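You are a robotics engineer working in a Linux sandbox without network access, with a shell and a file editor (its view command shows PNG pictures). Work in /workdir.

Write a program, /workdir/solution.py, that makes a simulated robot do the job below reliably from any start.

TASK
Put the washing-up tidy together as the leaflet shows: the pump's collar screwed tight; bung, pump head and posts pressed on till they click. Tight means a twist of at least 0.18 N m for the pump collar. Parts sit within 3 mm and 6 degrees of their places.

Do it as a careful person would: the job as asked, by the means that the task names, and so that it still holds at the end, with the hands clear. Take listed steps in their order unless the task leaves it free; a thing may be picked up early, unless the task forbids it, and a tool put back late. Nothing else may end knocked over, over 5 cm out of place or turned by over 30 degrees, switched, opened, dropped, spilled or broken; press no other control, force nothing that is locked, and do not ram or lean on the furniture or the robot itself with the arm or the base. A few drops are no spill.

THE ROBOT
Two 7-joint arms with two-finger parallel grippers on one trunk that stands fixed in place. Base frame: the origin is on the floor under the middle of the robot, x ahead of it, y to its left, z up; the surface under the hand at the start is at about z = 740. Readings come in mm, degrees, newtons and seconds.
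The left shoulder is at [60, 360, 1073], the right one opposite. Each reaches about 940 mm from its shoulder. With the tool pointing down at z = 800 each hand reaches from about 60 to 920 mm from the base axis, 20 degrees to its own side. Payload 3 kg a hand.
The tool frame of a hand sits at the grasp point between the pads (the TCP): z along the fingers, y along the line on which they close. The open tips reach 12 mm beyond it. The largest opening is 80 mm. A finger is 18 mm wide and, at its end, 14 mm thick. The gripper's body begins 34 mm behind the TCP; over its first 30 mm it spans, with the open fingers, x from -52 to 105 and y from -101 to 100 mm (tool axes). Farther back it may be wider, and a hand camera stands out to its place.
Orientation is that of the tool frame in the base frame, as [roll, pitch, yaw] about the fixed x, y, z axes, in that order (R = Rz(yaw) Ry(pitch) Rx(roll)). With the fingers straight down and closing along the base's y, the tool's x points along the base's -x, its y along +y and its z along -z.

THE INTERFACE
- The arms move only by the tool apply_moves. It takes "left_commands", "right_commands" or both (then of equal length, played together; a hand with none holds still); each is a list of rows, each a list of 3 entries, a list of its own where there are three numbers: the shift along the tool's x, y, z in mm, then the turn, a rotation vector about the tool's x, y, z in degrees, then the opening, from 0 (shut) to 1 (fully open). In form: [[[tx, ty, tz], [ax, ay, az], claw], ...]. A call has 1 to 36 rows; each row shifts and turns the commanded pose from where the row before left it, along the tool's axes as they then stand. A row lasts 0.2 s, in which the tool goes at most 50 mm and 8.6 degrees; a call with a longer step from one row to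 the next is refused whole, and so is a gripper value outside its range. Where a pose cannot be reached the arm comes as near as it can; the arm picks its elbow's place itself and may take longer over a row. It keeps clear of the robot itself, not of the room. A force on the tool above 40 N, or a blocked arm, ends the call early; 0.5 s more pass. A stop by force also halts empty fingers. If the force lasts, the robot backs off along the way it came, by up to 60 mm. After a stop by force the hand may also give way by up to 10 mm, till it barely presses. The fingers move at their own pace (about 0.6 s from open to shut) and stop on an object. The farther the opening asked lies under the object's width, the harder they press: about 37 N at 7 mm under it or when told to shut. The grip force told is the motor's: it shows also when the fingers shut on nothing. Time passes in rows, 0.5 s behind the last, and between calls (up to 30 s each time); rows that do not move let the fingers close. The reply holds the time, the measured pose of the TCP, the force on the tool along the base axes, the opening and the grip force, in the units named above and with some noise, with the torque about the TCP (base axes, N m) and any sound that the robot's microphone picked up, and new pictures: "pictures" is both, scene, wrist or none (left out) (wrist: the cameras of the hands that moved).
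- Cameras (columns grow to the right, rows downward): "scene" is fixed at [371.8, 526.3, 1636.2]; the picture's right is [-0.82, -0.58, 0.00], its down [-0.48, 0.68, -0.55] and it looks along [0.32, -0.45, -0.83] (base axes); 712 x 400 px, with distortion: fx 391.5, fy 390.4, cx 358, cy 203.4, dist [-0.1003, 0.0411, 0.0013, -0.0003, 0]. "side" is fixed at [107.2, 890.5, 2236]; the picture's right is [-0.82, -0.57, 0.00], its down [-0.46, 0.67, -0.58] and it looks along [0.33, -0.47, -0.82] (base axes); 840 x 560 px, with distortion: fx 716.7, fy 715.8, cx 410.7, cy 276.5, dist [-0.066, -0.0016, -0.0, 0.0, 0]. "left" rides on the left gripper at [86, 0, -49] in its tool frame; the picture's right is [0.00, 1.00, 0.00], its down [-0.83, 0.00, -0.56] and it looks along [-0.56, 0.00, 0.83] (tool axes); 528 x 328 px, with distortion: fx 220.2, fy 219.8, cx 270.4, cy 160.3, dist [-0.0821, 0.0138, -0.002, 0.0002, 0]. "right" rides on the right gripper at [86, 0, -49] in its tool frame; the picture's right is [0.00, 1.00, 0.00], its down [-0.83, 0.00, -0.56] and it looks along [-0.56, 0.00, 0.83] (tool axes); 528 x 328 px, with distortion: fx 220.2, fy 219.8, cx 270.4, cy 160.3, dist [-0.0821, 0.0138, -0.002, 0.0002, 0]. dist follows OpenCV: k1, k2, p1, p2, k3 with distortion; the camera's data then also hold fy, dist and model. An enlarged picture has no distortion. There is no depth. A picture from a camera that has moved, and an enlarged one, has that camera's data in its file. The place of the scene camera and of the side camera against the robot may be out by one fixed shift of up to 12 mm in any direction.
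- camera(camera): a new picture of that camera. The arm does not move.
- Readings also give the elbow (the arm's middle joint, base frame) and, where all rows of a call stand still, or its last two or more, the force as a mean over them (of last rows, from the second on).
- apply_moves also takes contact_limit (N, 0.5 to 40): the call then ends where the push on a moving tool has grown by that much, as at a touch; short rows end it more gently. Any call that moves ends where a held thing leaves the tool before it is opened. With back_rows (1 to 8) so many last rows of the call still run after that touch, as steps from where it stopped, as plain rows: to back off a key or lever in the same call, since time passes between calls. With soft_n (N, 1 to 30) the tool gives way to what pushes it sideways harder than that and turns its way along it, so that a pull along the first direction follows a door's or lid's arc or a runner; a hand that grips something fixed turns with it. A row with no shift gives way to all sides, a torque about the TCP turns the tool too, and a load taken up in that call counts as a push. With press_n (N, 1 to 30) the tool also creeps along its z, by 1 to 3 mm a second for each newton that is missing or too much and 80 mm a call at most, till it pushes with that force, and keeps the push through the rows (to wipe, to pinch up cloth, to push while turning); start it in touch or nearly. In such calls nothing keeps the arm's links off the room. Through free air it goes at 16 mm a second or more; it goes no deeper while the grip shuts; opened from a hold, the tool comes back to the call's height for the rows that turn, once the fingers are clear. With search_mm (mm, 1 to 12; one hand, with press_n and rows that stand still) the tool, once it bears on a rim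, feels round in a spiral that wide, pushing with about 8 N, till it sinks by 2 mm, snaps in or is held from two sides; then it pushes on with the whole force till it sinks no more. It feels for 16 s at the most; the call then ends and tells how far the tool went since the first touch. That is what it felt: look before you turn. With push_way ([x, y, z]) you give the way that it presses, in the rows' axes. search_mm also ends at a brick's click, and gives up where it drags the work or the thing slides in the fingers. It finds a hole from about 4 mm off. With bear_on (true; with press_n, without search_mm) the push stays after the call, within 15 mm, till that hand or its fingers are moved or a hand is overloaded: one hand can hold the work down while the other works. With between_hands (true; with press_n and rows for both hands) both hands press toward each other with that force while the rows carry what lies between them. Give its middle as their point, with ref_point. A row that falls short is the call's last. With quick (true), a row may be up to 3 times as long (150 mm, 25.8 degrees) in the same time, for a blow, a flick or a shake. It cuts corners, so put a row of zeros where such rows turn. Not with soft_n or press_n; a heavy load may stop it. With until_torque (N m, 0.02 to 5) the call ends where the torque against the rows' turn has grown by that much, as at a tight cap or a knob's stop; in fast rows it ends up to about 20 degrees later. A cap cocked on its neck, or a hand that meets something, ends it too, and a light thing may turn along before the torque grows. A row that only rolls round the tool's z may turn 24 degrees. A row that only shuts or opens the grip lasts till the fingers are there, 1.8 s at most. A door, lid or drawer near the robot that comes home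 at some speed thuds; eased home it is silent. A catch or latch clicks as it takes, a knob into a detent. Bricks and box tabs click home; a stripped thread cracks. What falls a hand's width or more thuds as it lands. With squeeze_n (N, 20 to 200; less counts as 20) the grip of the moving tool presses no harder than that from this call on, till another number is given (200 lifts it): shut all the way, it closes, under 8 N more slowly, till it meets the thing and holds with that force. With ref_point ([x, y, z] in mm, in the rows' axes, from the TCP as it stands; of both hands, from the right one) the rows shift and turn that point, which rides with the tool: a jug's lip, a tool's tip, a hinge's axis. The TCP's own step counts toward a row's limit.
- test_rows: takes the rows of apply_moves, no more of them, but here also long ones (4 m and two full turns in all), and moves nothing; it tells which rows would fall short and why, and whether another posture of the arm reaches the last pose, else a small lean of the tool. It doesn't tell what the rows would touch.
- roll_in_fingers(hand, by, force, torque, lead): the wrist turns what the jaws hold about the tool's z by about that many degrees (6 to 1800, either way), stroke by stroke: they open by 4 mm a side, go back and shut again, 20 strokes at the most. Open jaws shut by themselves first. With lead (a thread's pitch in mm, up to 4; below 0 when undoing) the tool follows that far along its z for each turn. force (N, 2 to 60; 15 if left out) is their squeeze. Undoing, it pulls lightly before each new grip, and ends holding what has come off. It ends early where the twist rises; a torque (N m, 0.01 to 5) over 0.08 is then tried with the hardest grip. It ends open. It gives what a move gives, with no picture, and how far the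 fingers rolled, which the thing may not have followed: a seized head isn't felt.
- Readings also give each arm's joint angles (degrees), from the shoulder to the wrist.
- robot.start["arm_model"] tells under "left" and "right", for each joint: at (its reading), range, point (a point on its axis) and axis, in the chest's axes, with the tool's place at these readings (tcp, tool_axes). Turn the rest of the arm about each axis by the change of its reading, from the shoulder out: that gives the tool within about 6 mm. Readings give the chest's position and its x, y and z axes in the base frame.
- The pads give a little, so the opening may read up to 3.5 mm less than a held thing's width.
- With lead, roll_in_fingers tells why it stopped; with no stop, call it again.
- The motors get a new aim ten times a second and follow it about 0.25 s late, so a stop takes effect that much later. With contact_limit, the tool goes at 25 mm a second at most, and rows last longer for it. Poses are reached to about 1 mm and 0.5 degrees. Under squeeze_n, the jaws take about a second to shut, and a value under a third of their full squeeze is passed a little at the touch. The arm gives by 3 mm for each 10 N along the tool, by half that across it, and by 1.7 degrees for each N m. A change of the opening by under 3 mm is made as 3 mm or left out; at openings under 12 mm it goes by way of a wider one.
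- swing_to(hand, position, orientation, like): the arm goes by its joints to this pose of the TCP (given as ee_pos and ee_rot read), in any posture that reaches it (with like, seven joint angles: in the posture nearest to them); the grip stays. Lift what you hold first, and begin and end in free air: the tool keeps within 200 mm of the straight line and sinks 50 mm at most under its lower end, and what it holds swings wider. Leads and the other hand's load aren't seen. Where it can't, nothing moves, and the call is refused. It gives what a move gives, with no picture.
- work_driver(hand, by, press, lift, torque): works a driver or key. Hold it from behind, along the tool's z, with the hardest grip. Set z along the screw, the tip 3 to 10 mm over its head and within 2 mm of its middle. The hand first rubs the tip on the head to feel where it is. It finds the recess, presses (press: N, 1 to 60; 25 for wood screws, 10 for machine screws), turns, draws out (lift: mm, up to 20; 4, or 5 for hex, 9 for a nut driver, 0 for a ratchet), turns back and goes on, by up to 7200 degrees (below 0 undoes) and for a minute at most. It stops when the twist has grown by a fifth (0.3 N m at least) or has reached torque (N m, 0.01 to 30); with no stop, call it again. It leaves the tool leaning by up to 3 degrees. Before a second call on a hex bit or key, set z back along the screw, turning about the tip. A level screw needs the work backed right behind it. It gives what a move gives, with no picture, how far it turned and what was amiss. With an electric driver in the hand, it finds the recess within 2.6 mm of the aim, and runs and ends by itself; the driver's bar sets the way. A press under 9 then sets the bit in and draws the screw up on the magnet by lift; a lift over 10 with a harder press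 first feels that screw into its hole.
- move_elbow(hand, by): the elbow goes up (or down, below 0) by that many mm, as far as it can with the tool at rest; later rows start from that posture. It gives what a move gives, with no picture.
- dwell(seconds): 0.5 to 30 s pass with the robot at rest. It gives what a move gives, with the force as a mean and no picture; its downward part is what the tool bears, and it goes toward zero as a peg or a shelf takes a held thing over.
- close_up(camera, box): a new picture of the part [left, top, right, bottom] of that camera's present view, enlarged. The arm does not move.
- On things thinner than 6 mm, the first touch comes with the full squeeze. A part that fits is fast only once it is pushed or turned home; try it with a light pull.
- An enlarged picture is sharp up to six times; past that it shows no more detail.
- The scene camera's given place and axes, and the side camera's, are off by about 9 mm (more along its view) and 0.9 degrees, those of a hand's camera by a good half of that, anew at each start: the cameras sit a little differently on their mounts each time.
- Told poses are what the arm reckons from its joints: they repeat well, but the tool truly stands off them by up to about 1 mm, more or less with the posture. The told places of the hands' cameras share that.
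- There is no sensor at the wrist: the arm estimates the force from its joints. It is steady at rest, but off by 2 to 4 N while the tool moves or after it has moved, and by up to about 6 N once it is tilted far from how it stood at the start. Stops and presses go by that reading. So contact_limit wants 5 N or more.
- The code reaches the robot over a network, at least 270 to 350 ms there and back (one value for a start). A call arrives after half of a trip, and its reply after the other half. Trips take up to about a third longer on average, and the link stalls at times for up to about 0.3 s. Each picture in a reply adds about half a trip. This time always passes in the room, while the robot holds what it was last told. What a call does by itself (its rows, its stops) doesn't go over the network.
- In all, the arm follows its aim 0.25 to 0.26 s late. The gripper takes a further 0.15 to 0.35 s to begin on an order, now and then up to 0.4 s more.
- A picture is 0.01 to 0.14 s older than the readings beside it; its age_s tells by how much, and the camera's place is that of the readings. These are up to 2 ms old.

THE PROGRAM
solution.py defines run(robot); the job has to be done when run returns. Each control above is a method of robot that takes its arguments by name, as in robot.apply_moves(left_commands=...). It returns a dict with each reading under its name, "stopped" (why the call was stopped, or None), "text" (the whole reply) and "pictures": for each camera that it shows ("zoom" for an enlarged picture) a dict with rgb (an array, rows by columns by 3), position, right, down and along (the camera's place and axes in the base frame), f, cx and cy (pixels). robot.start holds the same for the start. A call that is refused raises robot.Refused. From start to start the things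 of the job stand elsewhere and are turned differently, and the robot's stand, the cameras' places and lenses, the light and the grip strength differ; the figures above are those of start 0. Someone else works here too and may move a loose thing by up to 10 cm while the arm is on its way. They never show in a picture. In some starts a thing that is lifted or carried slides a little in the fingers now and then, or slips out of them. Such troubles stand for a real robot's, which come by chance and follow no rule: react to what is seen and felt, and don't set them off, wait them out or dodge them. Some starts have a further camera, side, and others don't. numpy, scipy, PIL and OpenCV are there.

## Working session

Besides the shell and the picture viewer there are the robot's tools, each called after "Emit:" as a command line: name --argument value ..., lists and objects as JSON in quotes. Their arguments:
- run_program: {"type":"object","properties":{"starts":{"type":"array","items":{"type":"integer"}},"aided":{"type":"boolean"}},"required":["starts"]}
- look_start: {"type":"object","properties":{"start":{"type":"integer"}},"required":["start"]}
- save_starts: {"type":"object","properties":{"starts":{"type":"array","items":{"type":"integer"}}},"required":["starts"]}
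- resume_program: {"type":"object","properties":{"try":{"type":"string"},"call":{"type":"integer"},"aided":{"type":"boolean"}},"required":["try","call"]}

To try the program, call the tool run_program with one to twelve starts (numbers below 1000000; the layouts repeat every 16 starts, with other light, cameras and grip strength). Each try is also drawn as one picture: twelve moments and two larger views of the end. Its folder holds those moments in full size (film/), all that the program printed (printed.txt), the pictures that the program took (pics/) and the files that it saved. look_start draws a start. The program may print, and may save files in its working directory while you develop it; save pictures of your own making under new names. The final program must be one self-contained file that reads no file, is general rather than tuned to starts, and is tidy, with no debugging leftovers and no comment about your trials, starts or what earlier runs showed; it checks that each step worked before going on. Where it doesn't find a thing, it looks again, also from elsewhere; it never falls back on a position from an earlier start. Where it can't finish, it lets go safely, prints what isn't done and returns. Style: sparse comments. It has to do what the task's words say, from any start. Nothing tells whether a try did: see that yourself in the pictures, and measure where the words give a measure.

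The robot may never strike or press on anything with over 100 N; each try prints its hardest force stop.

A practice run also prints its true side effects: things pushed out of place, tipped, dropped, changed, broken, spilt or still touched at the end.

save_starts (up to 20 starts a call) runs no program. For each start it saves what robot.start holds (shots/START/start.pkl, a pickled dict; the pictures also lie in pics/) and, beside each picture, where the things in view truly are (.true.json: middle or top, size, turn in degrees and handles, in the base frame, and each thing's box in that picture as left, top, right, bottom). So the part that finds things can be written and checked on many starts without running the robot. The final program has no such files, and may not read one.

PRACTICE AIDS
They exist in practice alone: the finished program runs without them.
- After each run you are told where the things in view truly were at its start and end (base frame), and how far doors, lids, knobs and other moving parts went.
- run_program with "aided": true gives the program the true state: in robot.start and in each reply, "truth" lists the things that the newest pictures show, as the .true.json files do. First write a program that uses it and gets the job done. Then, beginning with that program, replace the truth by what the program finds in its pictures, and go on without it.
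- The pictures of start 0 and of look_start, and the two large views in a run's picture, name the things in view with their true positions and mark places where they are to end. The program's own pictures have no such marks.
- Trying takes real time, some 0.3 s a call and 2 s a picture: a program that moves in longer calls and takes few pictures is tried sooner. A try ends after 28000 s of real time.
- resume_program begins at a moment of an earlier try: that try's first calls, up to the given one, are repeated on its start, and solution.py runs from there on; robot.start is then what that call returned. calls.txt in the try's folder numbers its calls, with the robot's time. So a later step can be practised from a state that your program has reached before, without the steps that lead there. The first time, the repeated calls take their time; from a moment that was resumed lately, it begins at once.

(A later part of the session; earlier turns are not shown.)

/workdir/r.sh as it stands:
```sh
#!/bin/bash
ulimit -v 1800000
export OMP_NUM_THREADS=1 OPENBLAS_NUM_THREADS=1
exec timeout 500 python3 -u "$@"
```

```bash
cd /workdir; cat src/c_vision.py
```

```text
# ---------------------------------------------------------------- fitting shapes to pictures

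# Middle and width of each colour's tone, relative to the table's.
COLOURS = {
    "wood": ((0, 0.02, 0), (0.06, 0.1, 1.0)), "tan": ((-0.11, -0.12, 0.1), (0.055, 0.085, 0.9)),
    "green": ((-0.55, -0.3, -0.9), (0.22, 0.22, 0.95)), "red": ((0.9, -0.15, -0.5), (0.47, 0.4, 1.2)),
    "amber": ((0.26, 0.2, -0.7), (0.17, 0.42, 1.0)), "gold": ((0.02, 0.62, -0.3), (0.17, 0.42, 1.0)),
    "white": ((-0.23, -0.36, 0.4), (0.1, 0.15, 0.75)), "black": ((-0.17, -0.28, -1.1), (0.16, 0.25, 0.75)),
    "bamboo": ((-0.01, 0.12, -0.1), (0.08, 0.12, 0.9)), "steel": ((-0.15, -0.22, -0.1), (0.12, 0.2, 0.7))}


def tone(rgb):
    """Log red over green, log green over blue, and log brightness."""
    return np.log(rgb + 6) @ np.float32([[1, 0, 1 / 3], [-1, 1, 1 / 3], [0, -1, 1 / 3]])


def tinted(tones, colour):
    middle, width = np.float32(COLOURS[colour])
    d = ((tones - middle) / width) ** 2
    return np.exp(-(d * d) @ np.ones(3, np.float32))


class View:
    """An enlarged picture of a hand's camera, with what was in front of the scene when it was taken."""
    BINS = 8

    def __init__(self, picture, lens, screens):
        u, _, vt = np.linalg.svd(np.c_[picture["right"], picture["down"], picture["along"]])
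        self.told, self.lens, self.screens = pose(u @ vt, picture["position"]), lens, screens
        self.f, self.centre = picture["f"], np.array([picture["cx"], picture["cy"]]) - 0.5
        self.rgb = np.ascontiguousarray(picture["rgb"], np.uint8)
        self.size = np.array(self.rgb.shape[1::-1])
        self.maps = {}

    @property
    def camera(self):
        return self.told @ step(self.lens.offset)

    def image(self):
        return cv2.GaussianBlur(self.rgb.astype(np.float32), (0, 0), 0.7)

    def edges(self):
        """Per pixel: the strength of a thinned edge, and the direction across it."""
        smooth = cv2.GaussianBlur(self.image, (0, 0), 0.7)
        gx, gy = cv2.Sobel(smooth, -1, 1, 0) / 8, cv2.Sobel(smooth, -1, 0, 1) / 8
        a, b, c = (gx * gx).mean(2), (gx * gy).mean(2), (gy * gy).mean(2)
        way = 0.5 * np.arctan2(2 * b, a - c)
        strength = np.sqrt(np.hypot(a - c, 2 * b)) * np.sqrt(110 / (smooth.mean(2) + 20))
        low = max(1.0, 2.5 * np.percentile(strength, 35))
        dx, dy = (np.int16(50 * strength * g(way)) for g in (np.cos, np.sin))
        return strength * (cv2.Canny(dx, dy, 50 * low, 90 * low, L2gradient=True) > 0), way

    def edge_distance(self):
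        """For each direction, the distance in quarter pixels to the nearest edge that runs that way."""
        strength, way = self.edges
        runs = [(strength > 0) & (np.abs(wrap(way * self.BINS / np.pi - k, self.BINS)) < 1) for k in range(self.BINS)]
        return np.uint8([np.minimum(4 * cv2.distanceTransform(np.uint8(~run), cv2.DIST_L2, 3), 255) for run in runs])

    def outside(self, hulls, margin):
        """A mask of the pixels that lie a margin away from some convex bodies."""
        mask = np.ones(self.rgb.shape[:2], np.uint8)
        for hull in hulls:
            if apply(inv(self.camera), hull)[:, 2].min() > 10:
                cv2.fillConvexPoly(mask, cv2.convexHull(np.int32(self.project(hull))), 0)
        return cv2.erode(mask, np.ones((2 * margin + 1,) * 2))

    def unscreened(self):
        return self.outside([apply(T, hull) for shape, T in self.screens for hull in shape.hulls], 7)

    def evidence(self, cue, clutter):
        """A blurred map of a colour, or of edges that could be upright or, off the clutter, level at twice a heading."""
        blur = 2.0 * self.f / (self.camera[2, 3] - TABLE)
        if cue == "seen":
            return np.float32(self.unscreened)
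        if cue in COLOURS:
            return cv2.GaussianBlur(tinted(tone(self.image) - self.lens.wood, cue), (0, 0), blur / 2) * self.unscreened
        strength, way = self.edges
        v, u = np.nonzero(strength * self.unscreened * self.outside([] if cue == "upright" else clutter, 4))
        across = np.c_[np.cos(way[v, u]), np.sin(way[v, u])]
        n = unit(np.c_[across, -((np.c_[u, v] - self.centre) * across).sum(1) / self.f]) @ self.camera[:3, :3].T
        twice = 2 * np.arctan2(n[:, 0], -n[:, 1])
        worth = {"cos": np.cos(twice), "sin": np.sin(twice), "upright": 1.3 * np.exp(-(n[:, 2] / 0.1) ** 2) - 0.3}[cue]
        out = np.zeros_like(strength)
        out[v, u] = worth * strength[v, u] / (strength[v, u] + 4)
        return cv2.GaussianBlur(out, (0, 0), blur) * np.float32(2.5 * blur)

    def support(self, blur):
        """How much nearer to an edge each pixel is than its neighbours are on the whole."""
        if blur not in self.maps:
            near = np.float32(120 * np.exp(-0.5 * (np.arange(256) / 4 / blur) ** 2))[self.edge_distance]
            span = (int(8 * blur) + 9,) * 2
            self.maps[blur] = np.int8([m - 0.7 * cv2.blur(m, span) for m in near])
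        return self.maps[blur]

    def project(self, points, camera=None):
        q = apply(inv(self.camera if camera is None else camera), points)
        return q[..., :2] / np.maximum(q[..., 2:], 1e-3) * self.f + self.centre

    def inside(self, uv, margin=4):
        return ((uv >= margin) & (uv < self.size - 1 - margin)).all(-1)

    def hidden(self, points, others=()):
        eye, out = self.camera[:3, 3], np.zeros(len(points), bool)
        rays = unit(points - eye)
        for shape, T in [*self.screens, *others]:
            to = apply(T, shape.middle) - eye
            near = np.flatnonzero(~out & (to @ to - np.maximum(rays @ to, 0) ** 2 < shape.reach ** 2))
            if len(near):
                out[near] = shape.hides(apply(inv(T), eye), apply(inv(T), points[near]), 1.0)
        return out

    def outline(self, shape, T, others, count):
        """The edges of a shape that should show: world points, pixels and normals in the picture."""
        eye = apply(inv(T), self.camera[:3, 3])
        pitch = max(3 * np.linalg.norm(eye - shape.middle) / self.f, shape.length / count)
        points, tangents = shape.edges(eye, pitch)
        points, tangents = apply(T, points), tangents @ T[:3, :3].T
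        uv = self.project(points)
        keep = np.flatnonzero(self.inside(uv))
        keep = keep[~self.hidden(points[keep], others)]
        along = unit(self.project(points[keep] + 0.1 * tangents[keep]) - uv[keep])
        return points[keep], uv[keep], np.c_[-along[:, 1], along[:, 0]]

    def bin(self, normals):
        return np.round(np.arctan2(normals[:, 1], normals[:, 0]) * self.BINS / np.pi).astype(int) % self.BINS

    def flow(self, points, frame):
        """Pixels per mm and per degree as the points move with a frame: points by 2 by 6."""
        uv = self.project(points)
        local = apply(inv(frame), points)
        return np.stack([self.project(apply(frame @ nudge, local)) - uv for nudge in NUDGES], -1) / 1e-3

    def nearest_edge(self, uv, normals, span):
        """Offsets along the normals to the best edge within the span, and how clear each is."""
        offsets = np.arange(-span - 1.5, span + 1.6, 0.5)
        along, profile = np.c_[-normals[:, 1], normals[:, 0]], 0
        for side in (-1.5, -0.5, 0.5, 1.5):
            at = np.float32(uv[:, None] + offsets[:, None] * normals[:, None] + side * along[:, None])
            profile = profile + cv2.remap(self.image, at, None, cv2.INTER_CUBIC, borderMode=cv2.BORDER_REPLICATE) / 4
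        slope = np.linalg.norm(profile[:, 2:] - profile[:, :-2], axis=2)
        before, peak, after, offsets = slope[:, :-2], slope[:, 1:-1], slope[:, 2:], offsets[2:-2]
        worth = ((peak >= after) & (peak > before)) * peak / (peak + 8) * np.exp(-0.5 * (offsets / (0.6 * span)) ** 2)
        best = np.arange(len(uv)), worth.argmax(1)
        a, b, c = before[best], peak[best], after[best]
        clear = (worth[best] > 0) * np.clip((b - 2) / 8, 0, 1)
        return (offsets[best[1]] + 0.25 * (a - c) / np.minimum(a - 2 * b + c, -1e-6)) * (clear > 0), clear

    def match(self, shape, T, others=(), play=0):
        """The share of the shape's edges that the picture bears out, within some pixels' play, and their count."""
        _, uv, normals = self.outline(shape, T, others, 400)
        (u, v), bins = np.round(uv).astype(int).T, self.bin(normals)
        near = [np.count_nonzero(self.edge_distance[bins, v + dv, u + du] < 6) * (1 - 0.03 * np.hypot(du, dv))
                for du, dv in itertools.product(range(-play, play + 1), repeat=2)]
        return max(near) / max(len(uv), 1), len(uv)


NUDGES = [step(d) for d in 1e-3 * np.eye(6)]
SAMPLES = np.random.default_rng(0).uniform(-1, 1, (4000, 6))
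SAMPLES[0] = 0


def hunt(views, shape, T, frame, doubt, others):
    """Coarse to fine search for the pose whose outline lies on edges; doubt is the range along and about the frame."""
    doubt = np.array(doubt, float)
    held, reach, total = inv(frame) @ T, doubt.copy(), np.zeros(6)
    for count in (3000, 1000, 600, 400, 400, 400):
        here = frame @ step(total)
        tries = SAMPLES[:count] * reach
        score, blurs = -0.02 * (((total + tries) / doubt) ** 2).sum(1), []
        for view in views:
            points, uv, normals = view.outline(shape, here @ held, others, 170)
            if len(uv) < 8:
                continue
            flow = view.flow(points, here)
            travel = np.sqrt(((flow * reach) ** 2).sum((1, 2)).mean())
            blurs.append(1.2 * 2 ** int(np.clip(np.log2(travel / 5), 0, 3)))
            moved = (uv + 0.5).astype(np.float32) + np.float32(tries @ flow.reshape(-1, 6).T).reshape(count, -1, 2)
            u, v = np.moveaxis(np.clip(moved.astype(int), 0, view.size - 1), -1, 0)
            score += view.support(blurs[-1])[view.bin(normals), v, u].sum(1) / 120 / (len(uv) + 30)
        total += tries[score.argmax()]
        reach *= 0.45
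        if count < 1000 and max(blurs, default=0) < 1.3:
            break
    return frame @ step(total) @ held


def polish(views, shape, T, frame, prior, sigma, others=(), lenses=(), spans=(3, 2, 2)):
    """Least squares on the edges, drawn toward a prior pose by sigma; the given lenses' offsets are fitted too."""
    held = inv(frame) @ prior
    weights = np.concatenate([sigma] + [lens.SIGMA for lens in lenses]) ** -2.0
    for span in spans:
        here = T @ inv(held)
        H = np.diag(weights)
        g = -weights * np.concatenate([unstep(inv(frame) @ here)] + [lens.offset for lens in lenses])
        for view in views:
            points, uv, normals = view.outline(shape, T, others, 900)
            if len(uv) < 8:
                continue
            offsets, clear = view.nearest_edge(uv, normals, span)
            J = np.zeros((len(uv), len(g)))
            J[:, :6] = np.einsum("nij,ni->nj", view.flow(points, here), normals)
            if view.lens in lenses:
                k = 6 + 6 * lenses.index(view.lens)
                J[:, k:k + 6] = -np.einsum("nij,ni->nj", view.flow(points, view.camera), normals)
            scale = max(0.6, span / 3.5)
            # Neighbouring points share their errors, and the shapes are true to about a quarter of a millimetre.
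            noise = max(scale, 0.25 * view.f / np.linalg.norm(points.mean(0) - view.camera[:3, 3]))
            w = clear / (1 + (offsets / scale) ** 2) ** 2 / noise ** 2 * min(0.15, 25 / len(uv))
            H += J.T @ (J * w[:, None])
            g += J.T @ (w * offsets)
        change = np.linalg.solve(H, g)
        T = here @ step(change[:6]) @ held
        for k, lens in enumerate(lenses):
            lens.offset = lens.offset + change[6 + 6 * k:12 + 6 * k]
    return T


def fit(views, shape, T, doubt, others=(), frame=None):
    """The pose within the doubt of T that fits the views best."""
    if frame is None:
        frame = shift(*apply(T, shape.middle))
    return polish(views, shape, hunt(views, shape, T, frame, doubt, others), frame, T, np.array(doubt) / 2, others)


class Lens:
    """What is learnt about a hand's camera: how it sits off its told place, and how the table looks in it."""
    SIGMA = np.array([4, 4, 4, 0.5, 0.5, 0.5])

    def __init__(self):
        self.offset = np.zeros(6)
        self.wood = None


def calibrate(views, T, doubt, least):
    """Fits the base and the offsets of both cameras, from the least count of views each; returns its pose, or None."""
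    seen = []
    for view in views:
        own = fit([view], BASE, T, doubt)
        share, count = view.match(BASE, own)
        if share > 0.42 and count > 60:
            points, uv, _ = view.outline(BASE, own, (), 100)
            seen.append((view, apply(inv(own), points), uv))
    views = [view for view, _, _ in seen]
    lenses = [lens for lens, count in collections.Counter(view.lens for view in views).items() if count >= least]
    if len(lenses) < 2:
        return None
    frame, prior, sigma = shift(*T[:2, 3], TABLE), flat(T), np.array([20, 20, 0.3, 0.1, 0.1, 5])
    before = np.concatenate([np.zeros(6)] + [lens.offset for lens in lenses])

    def placed(x):
        for k, lens in enumerate(lenses):
            lens.offset = x[6 + 6 * k:12 + 6 * k]
        return frame @ step(x[:6]) @ inv(frame) @ prior

    def misfit(x):
        B = placed(x)
        errors = [(view.project(apply(B, local)) - uv).ravel() * 2 / len(uv) ** 0.5 for view, local, uv in seen]
        return np.concatenate(errors + [x / np.concatenate([sigma] + [lens.SIGMA for lens in lenses])])

    T = placed(least_squares(misfit, before, loss="soft_l1", max_nfev=15).x)
    T = polish(views, BASE, T, frame, prior, sigma, lenses=lenses)
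    if np.percentile([view.match(BASE, T)[0] for view in views], 15) > 0.5:
        return flat(T)
    placed(before)
    return None
```

```bash
cd /workdir; cat lib.py; cat sv.py; cat pl.py; for r in 021_start1? 022_start*; do :; done; for d in runs/02[012]_*; do echo $d $(grep -h "refit base" $d/log.txt | awk '{print $5}' | tr '\n' ' '); done | cut -c1-220
```

```text
import glob,pickle,json,time,os
os.environ['OMP_NUM_THREADS']='1'
exec(compile(''.join(open(f).read() for f in sorted(glob.glob('/workdir/src/[a-z]_*.py'))),'/workdir/v/all.py','exec'))
open('/workdir/v/all.py','w').write(''.join(open(f).read() for f in sorted(glob.glob('/workdir/src/[a-z]_*.py'))))
np.set_printoptions(suppress=True,precision=2,linewidth=200)
SH={'tidy base':BASE,'square soap flask':FLASK,'pump tube':TUBE,'sponge divider':DIVIDER,'brush holder':CUP,'bamboo bar':BAR,'pump collar':COLLAR,'pump head':HEAD,'drain bung':BUNG,'rail post':POST,'pump insert':PUMP_TRAY,'rail insert':RAIL_TRAY,'tidy leaflet':LEAFLET}
def overlay(v,items,sc=1,col=(255,0,255),name='',others=()):
    im=cv2.resize(v.rgb[:,:,::-1],None,fx=sc,fy=sc,interpolation=cv2.INTER_CUBIC)
    for sh,T in items:
        _,uv,_=v.outline(sh,T,others,1500)
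        for u in np.round((uv+.5)*sc-.5).astype(int): im[u[1]:u[1]+1+(sc>1.6),u[0]:u[0]+1+(sc>1.6)]=col
    im=im[::-1,::-1].copy(); cv2.putText(im,name,(3,14),0,.5,(0,255,255),1)
    return im
def sheet(ims,cols,f='/workdir/v/a.png'):
    ims=list(ims)
    while len(ims)%cols: ims.append(ims[0]*0)
    cv2.imwrite(f,np.vstack([np.hstack(ims[i:i+cols]) for i in range(0,len(ims),cols)]))
def load(run):
    S=pickle.load(open(f'/workdir/runs/{run}/shots.pkl','rb')); L={h:Lens() for h in('left','right')}; V={}; tr={}
    for k,p in S.items():
        if 'dist' in p: continue
        V[k]=View(p,L[p['hand']],[(fingers(round(p['ws'][p['hand']])-1),p['tool'])] if 'ws' in p else [])
        for t in p.get('truth') or []: tr[(t['name'],tuple(np.round(np.array(t['centre'])/20)))]=t
    return V,L,[t for t in tr.values() if t['name'] in SH]
def truepose(t,tilt=None):
    sh=SH[t['name']]; T=turn('z',t['yaw']); mid=sh.middle.copy()
    if t['name']=='pump head': mid=np.array([0,-13,14])
    if t['name']=='tidy leaflet': mid=np.array([0,0,133])
    if tilt is not None: T=T@tilt
    return shift(*(np.array(t['centre'])-T[:3,:3]@mid))@T
NM={'tidy base':'base','square soap flask':'flask','pump tube':'tube','sponge divider':'divider','brush holder':'cup','bamboo bar':'bar','pump collar':'collar','pump head':'head','drain bung':'bung','rail post':'post','pump insert':'pump tray','rail insert':'rail tray','tidy leaflet':'leaflet'}
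def views(run):
    out={}; f=open(glob.glob(f'/workdir/runs/{run}*')[0]+'/views.pkl','rb'); L={h:Lens() for h in('left','right')}
    while True:
        try: d=pickle.load(f)
        except EOFError: break
        d['pic']['rgb']=cv2.imdecode(d['jpg'],1); v=View(d['pic'],L[d['hand']],[(fingers(round(d['width'])),d['at'])]); v.d=d; v.n=len(out)+1; out[v.n]=v
        L[d['hand']].offset=d['offset']
        if d['wood'] is not None: L[d['hand']].wood=d['wood']
    return out,L
MN={v:k for k,v in NM.items()}
import sys,glob,cv2,numpy as np
d=glob.glob(f'/workdir/runs/{sys.argv[1]}*')[0]; ims=[cv2.imread(f'{d}/v{int(n):03d}.png') for n in sys.argv[2:]]
ims=[i for i in ims if i is not None]; cols=2 if len(ims)<=4 else 3
if cols==3: ims=[cv2.resize(i,None,fx=.8,fy=.8,interpolation=cv2.INTER_AREA) for i in ims]
while len(ims)%cols: ims.append(ims[0]*0)
cv2.imwrite('/workdir/v/a.png',np.vstack([np.hstack(ims[i:i+cols]) for i in range(0,len(ims),cols)]))
from lib import *
import types,sys
exec(open('debug.py').read().split('def show')[1].join(['def show','']).split('def err')[0])
def job_at(run,n=-1,need=None):
    f=open(glob.glob(f'/workdir/runs/{run}*')[0]+'/views.pkl','rb'); ds=[]
    while True:
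        try: d=pickle.load(f); d.pop('jpg'); ds.append(d)
        except EOFError: break
    d=ds[n if n<0 else n-1]
    if need: d=[d for d in ds if any(k==need for k,T in d['things'])][-1]
    job=Job(types.SimpleNamespace(start=pickle.load(open('shots/0/start.pkl','rb'))))
    job.bench.things=[Thing(KINDS[k],T) for k,T in d['things']]; job.bench.sides=np.array([[-1,0,340],[1,0,-1100],[0,1,-600],[0,-1,-520.]]); job.base=job.bench.named('base')[0]
    return job
def why(job,thing,poses,grips,cloud):
    P=job.planner
    for arm in job.arms:
        for grip,width,cost in grips:
            tools=(np.array(poses)[:,None]@thing.kind.twins@grip).reshape(-1,4,4); op=opening_for(width); st=P.strains(arm,tools,op); s0=arm.strain(tools)
            if not np.isfinite(s0).any(): continue
            k=np.argmin(np.where(np.isfinite(st),st,1e3+s0)); T=tools[k]; g=job.bench.ground(T[:3,3])
            print(arm.name,'pitch %.0f'%angle(grip[:3,2],-UP),show(T),'strain %.1f/%.1f'%(s0[k],st[k]),'low f %.1f p %.1f w %.0f'%(lowest(fingers(op),T)-g,lowest(PALM,T)-g,arm.posture(T)[0][2]-g),'clear',np.array([clearance(*b,cloud) for b in arm.bodies(T,op)]),'crowd %.1f'%P.crowding(arm,T,op,cloud))
if __name__=='__main__':
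    for run in sys.argv[1:]:
        job=job_at(run,need='bung'); b=job.bench.named('bung')[0]; print(run,show(b))
        why(job,b,[b.pose],b.kind.grips,job.bench.cloud())
runs/020_start16
runs/021_start16
runs/022_start16 0.82/0.79 0.86/0.78 0.75/0.72 0.76/0.65
runs/022_start20 0.81/0.78 0.81/0.79 0.70/0.69 0.71/0.68 0.63/0.85 0.83/0.74 0.80/0.72 0.80/0.70 0.71/0.71 0.64/0.63 0.61/0.61 0.72/0.46 0.61/0.65 0.60/0.57
runs/022_start21 0.79/0.87 0.75/0.72 0.84/0.75 0.78/0.79 0.72/0.74 0.79/0.69 0.77/0.66 0.67/0.38 0.67/0.39 0.71/0.57 0.68/0.20 0.65/0.18 0.66/0.18 0.70/0.17 0.70/0.22 0.64/0.17 0.70/0.19 0.69/0.18 0.66/0.19
runs/022_start22 0.83/0.77 0.86/0.79 0.71/0.74 0.77/0.80
runs/022_start23 0.83/0.84 0.79/0.73 0.66/0.79 0.70/0.81 0.68/0.84 0.79/0.79 0.75/0.77 0.67/0.54 0.73/0.62 0.65/0.23 0.63/0.64 0.68/0.66
runs/022_start25 0.77/0.72 0.85/0.70 0.72/0.58 0.72/0.82 0.68/0.75 0.78/0.75 0.72/0.73 0.72/0.47 0.74/0.61 0.75/0.54 0.69/0.63 0.70/0.44grep: runs/020_start16/log.txt: No such file or directory
grep: runs/021_start16/log.txt: No such file or directory
```

```bash
cd /workdir; ./r.sh sv.py 022_start21 102 103 104 105 106 101; ls runs | tail -22
```

```text
015_start17
015_start18
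015_start19
015_start20
015_start24
016_start16
016_start17
016_start18
016_start19
017_start17
018_start16
019_start16
020_start16
021_start16
022_start16
022_start20
022_start21
022_start22
022_start23
022_start25
023_start21
024_start16[ WARN:0@0.015] global loadsave.cpp:275 findDecoder imread_('/workdir/runs/022_start21/v102.png'): can't open/read file: check file path/integrity
[ WARN:0@0.015] global loadsave.cpp:275 findDecoder imread_('/workdir/runs/022_start21/v103.png'): can't open/read file: check file path/integrity
```

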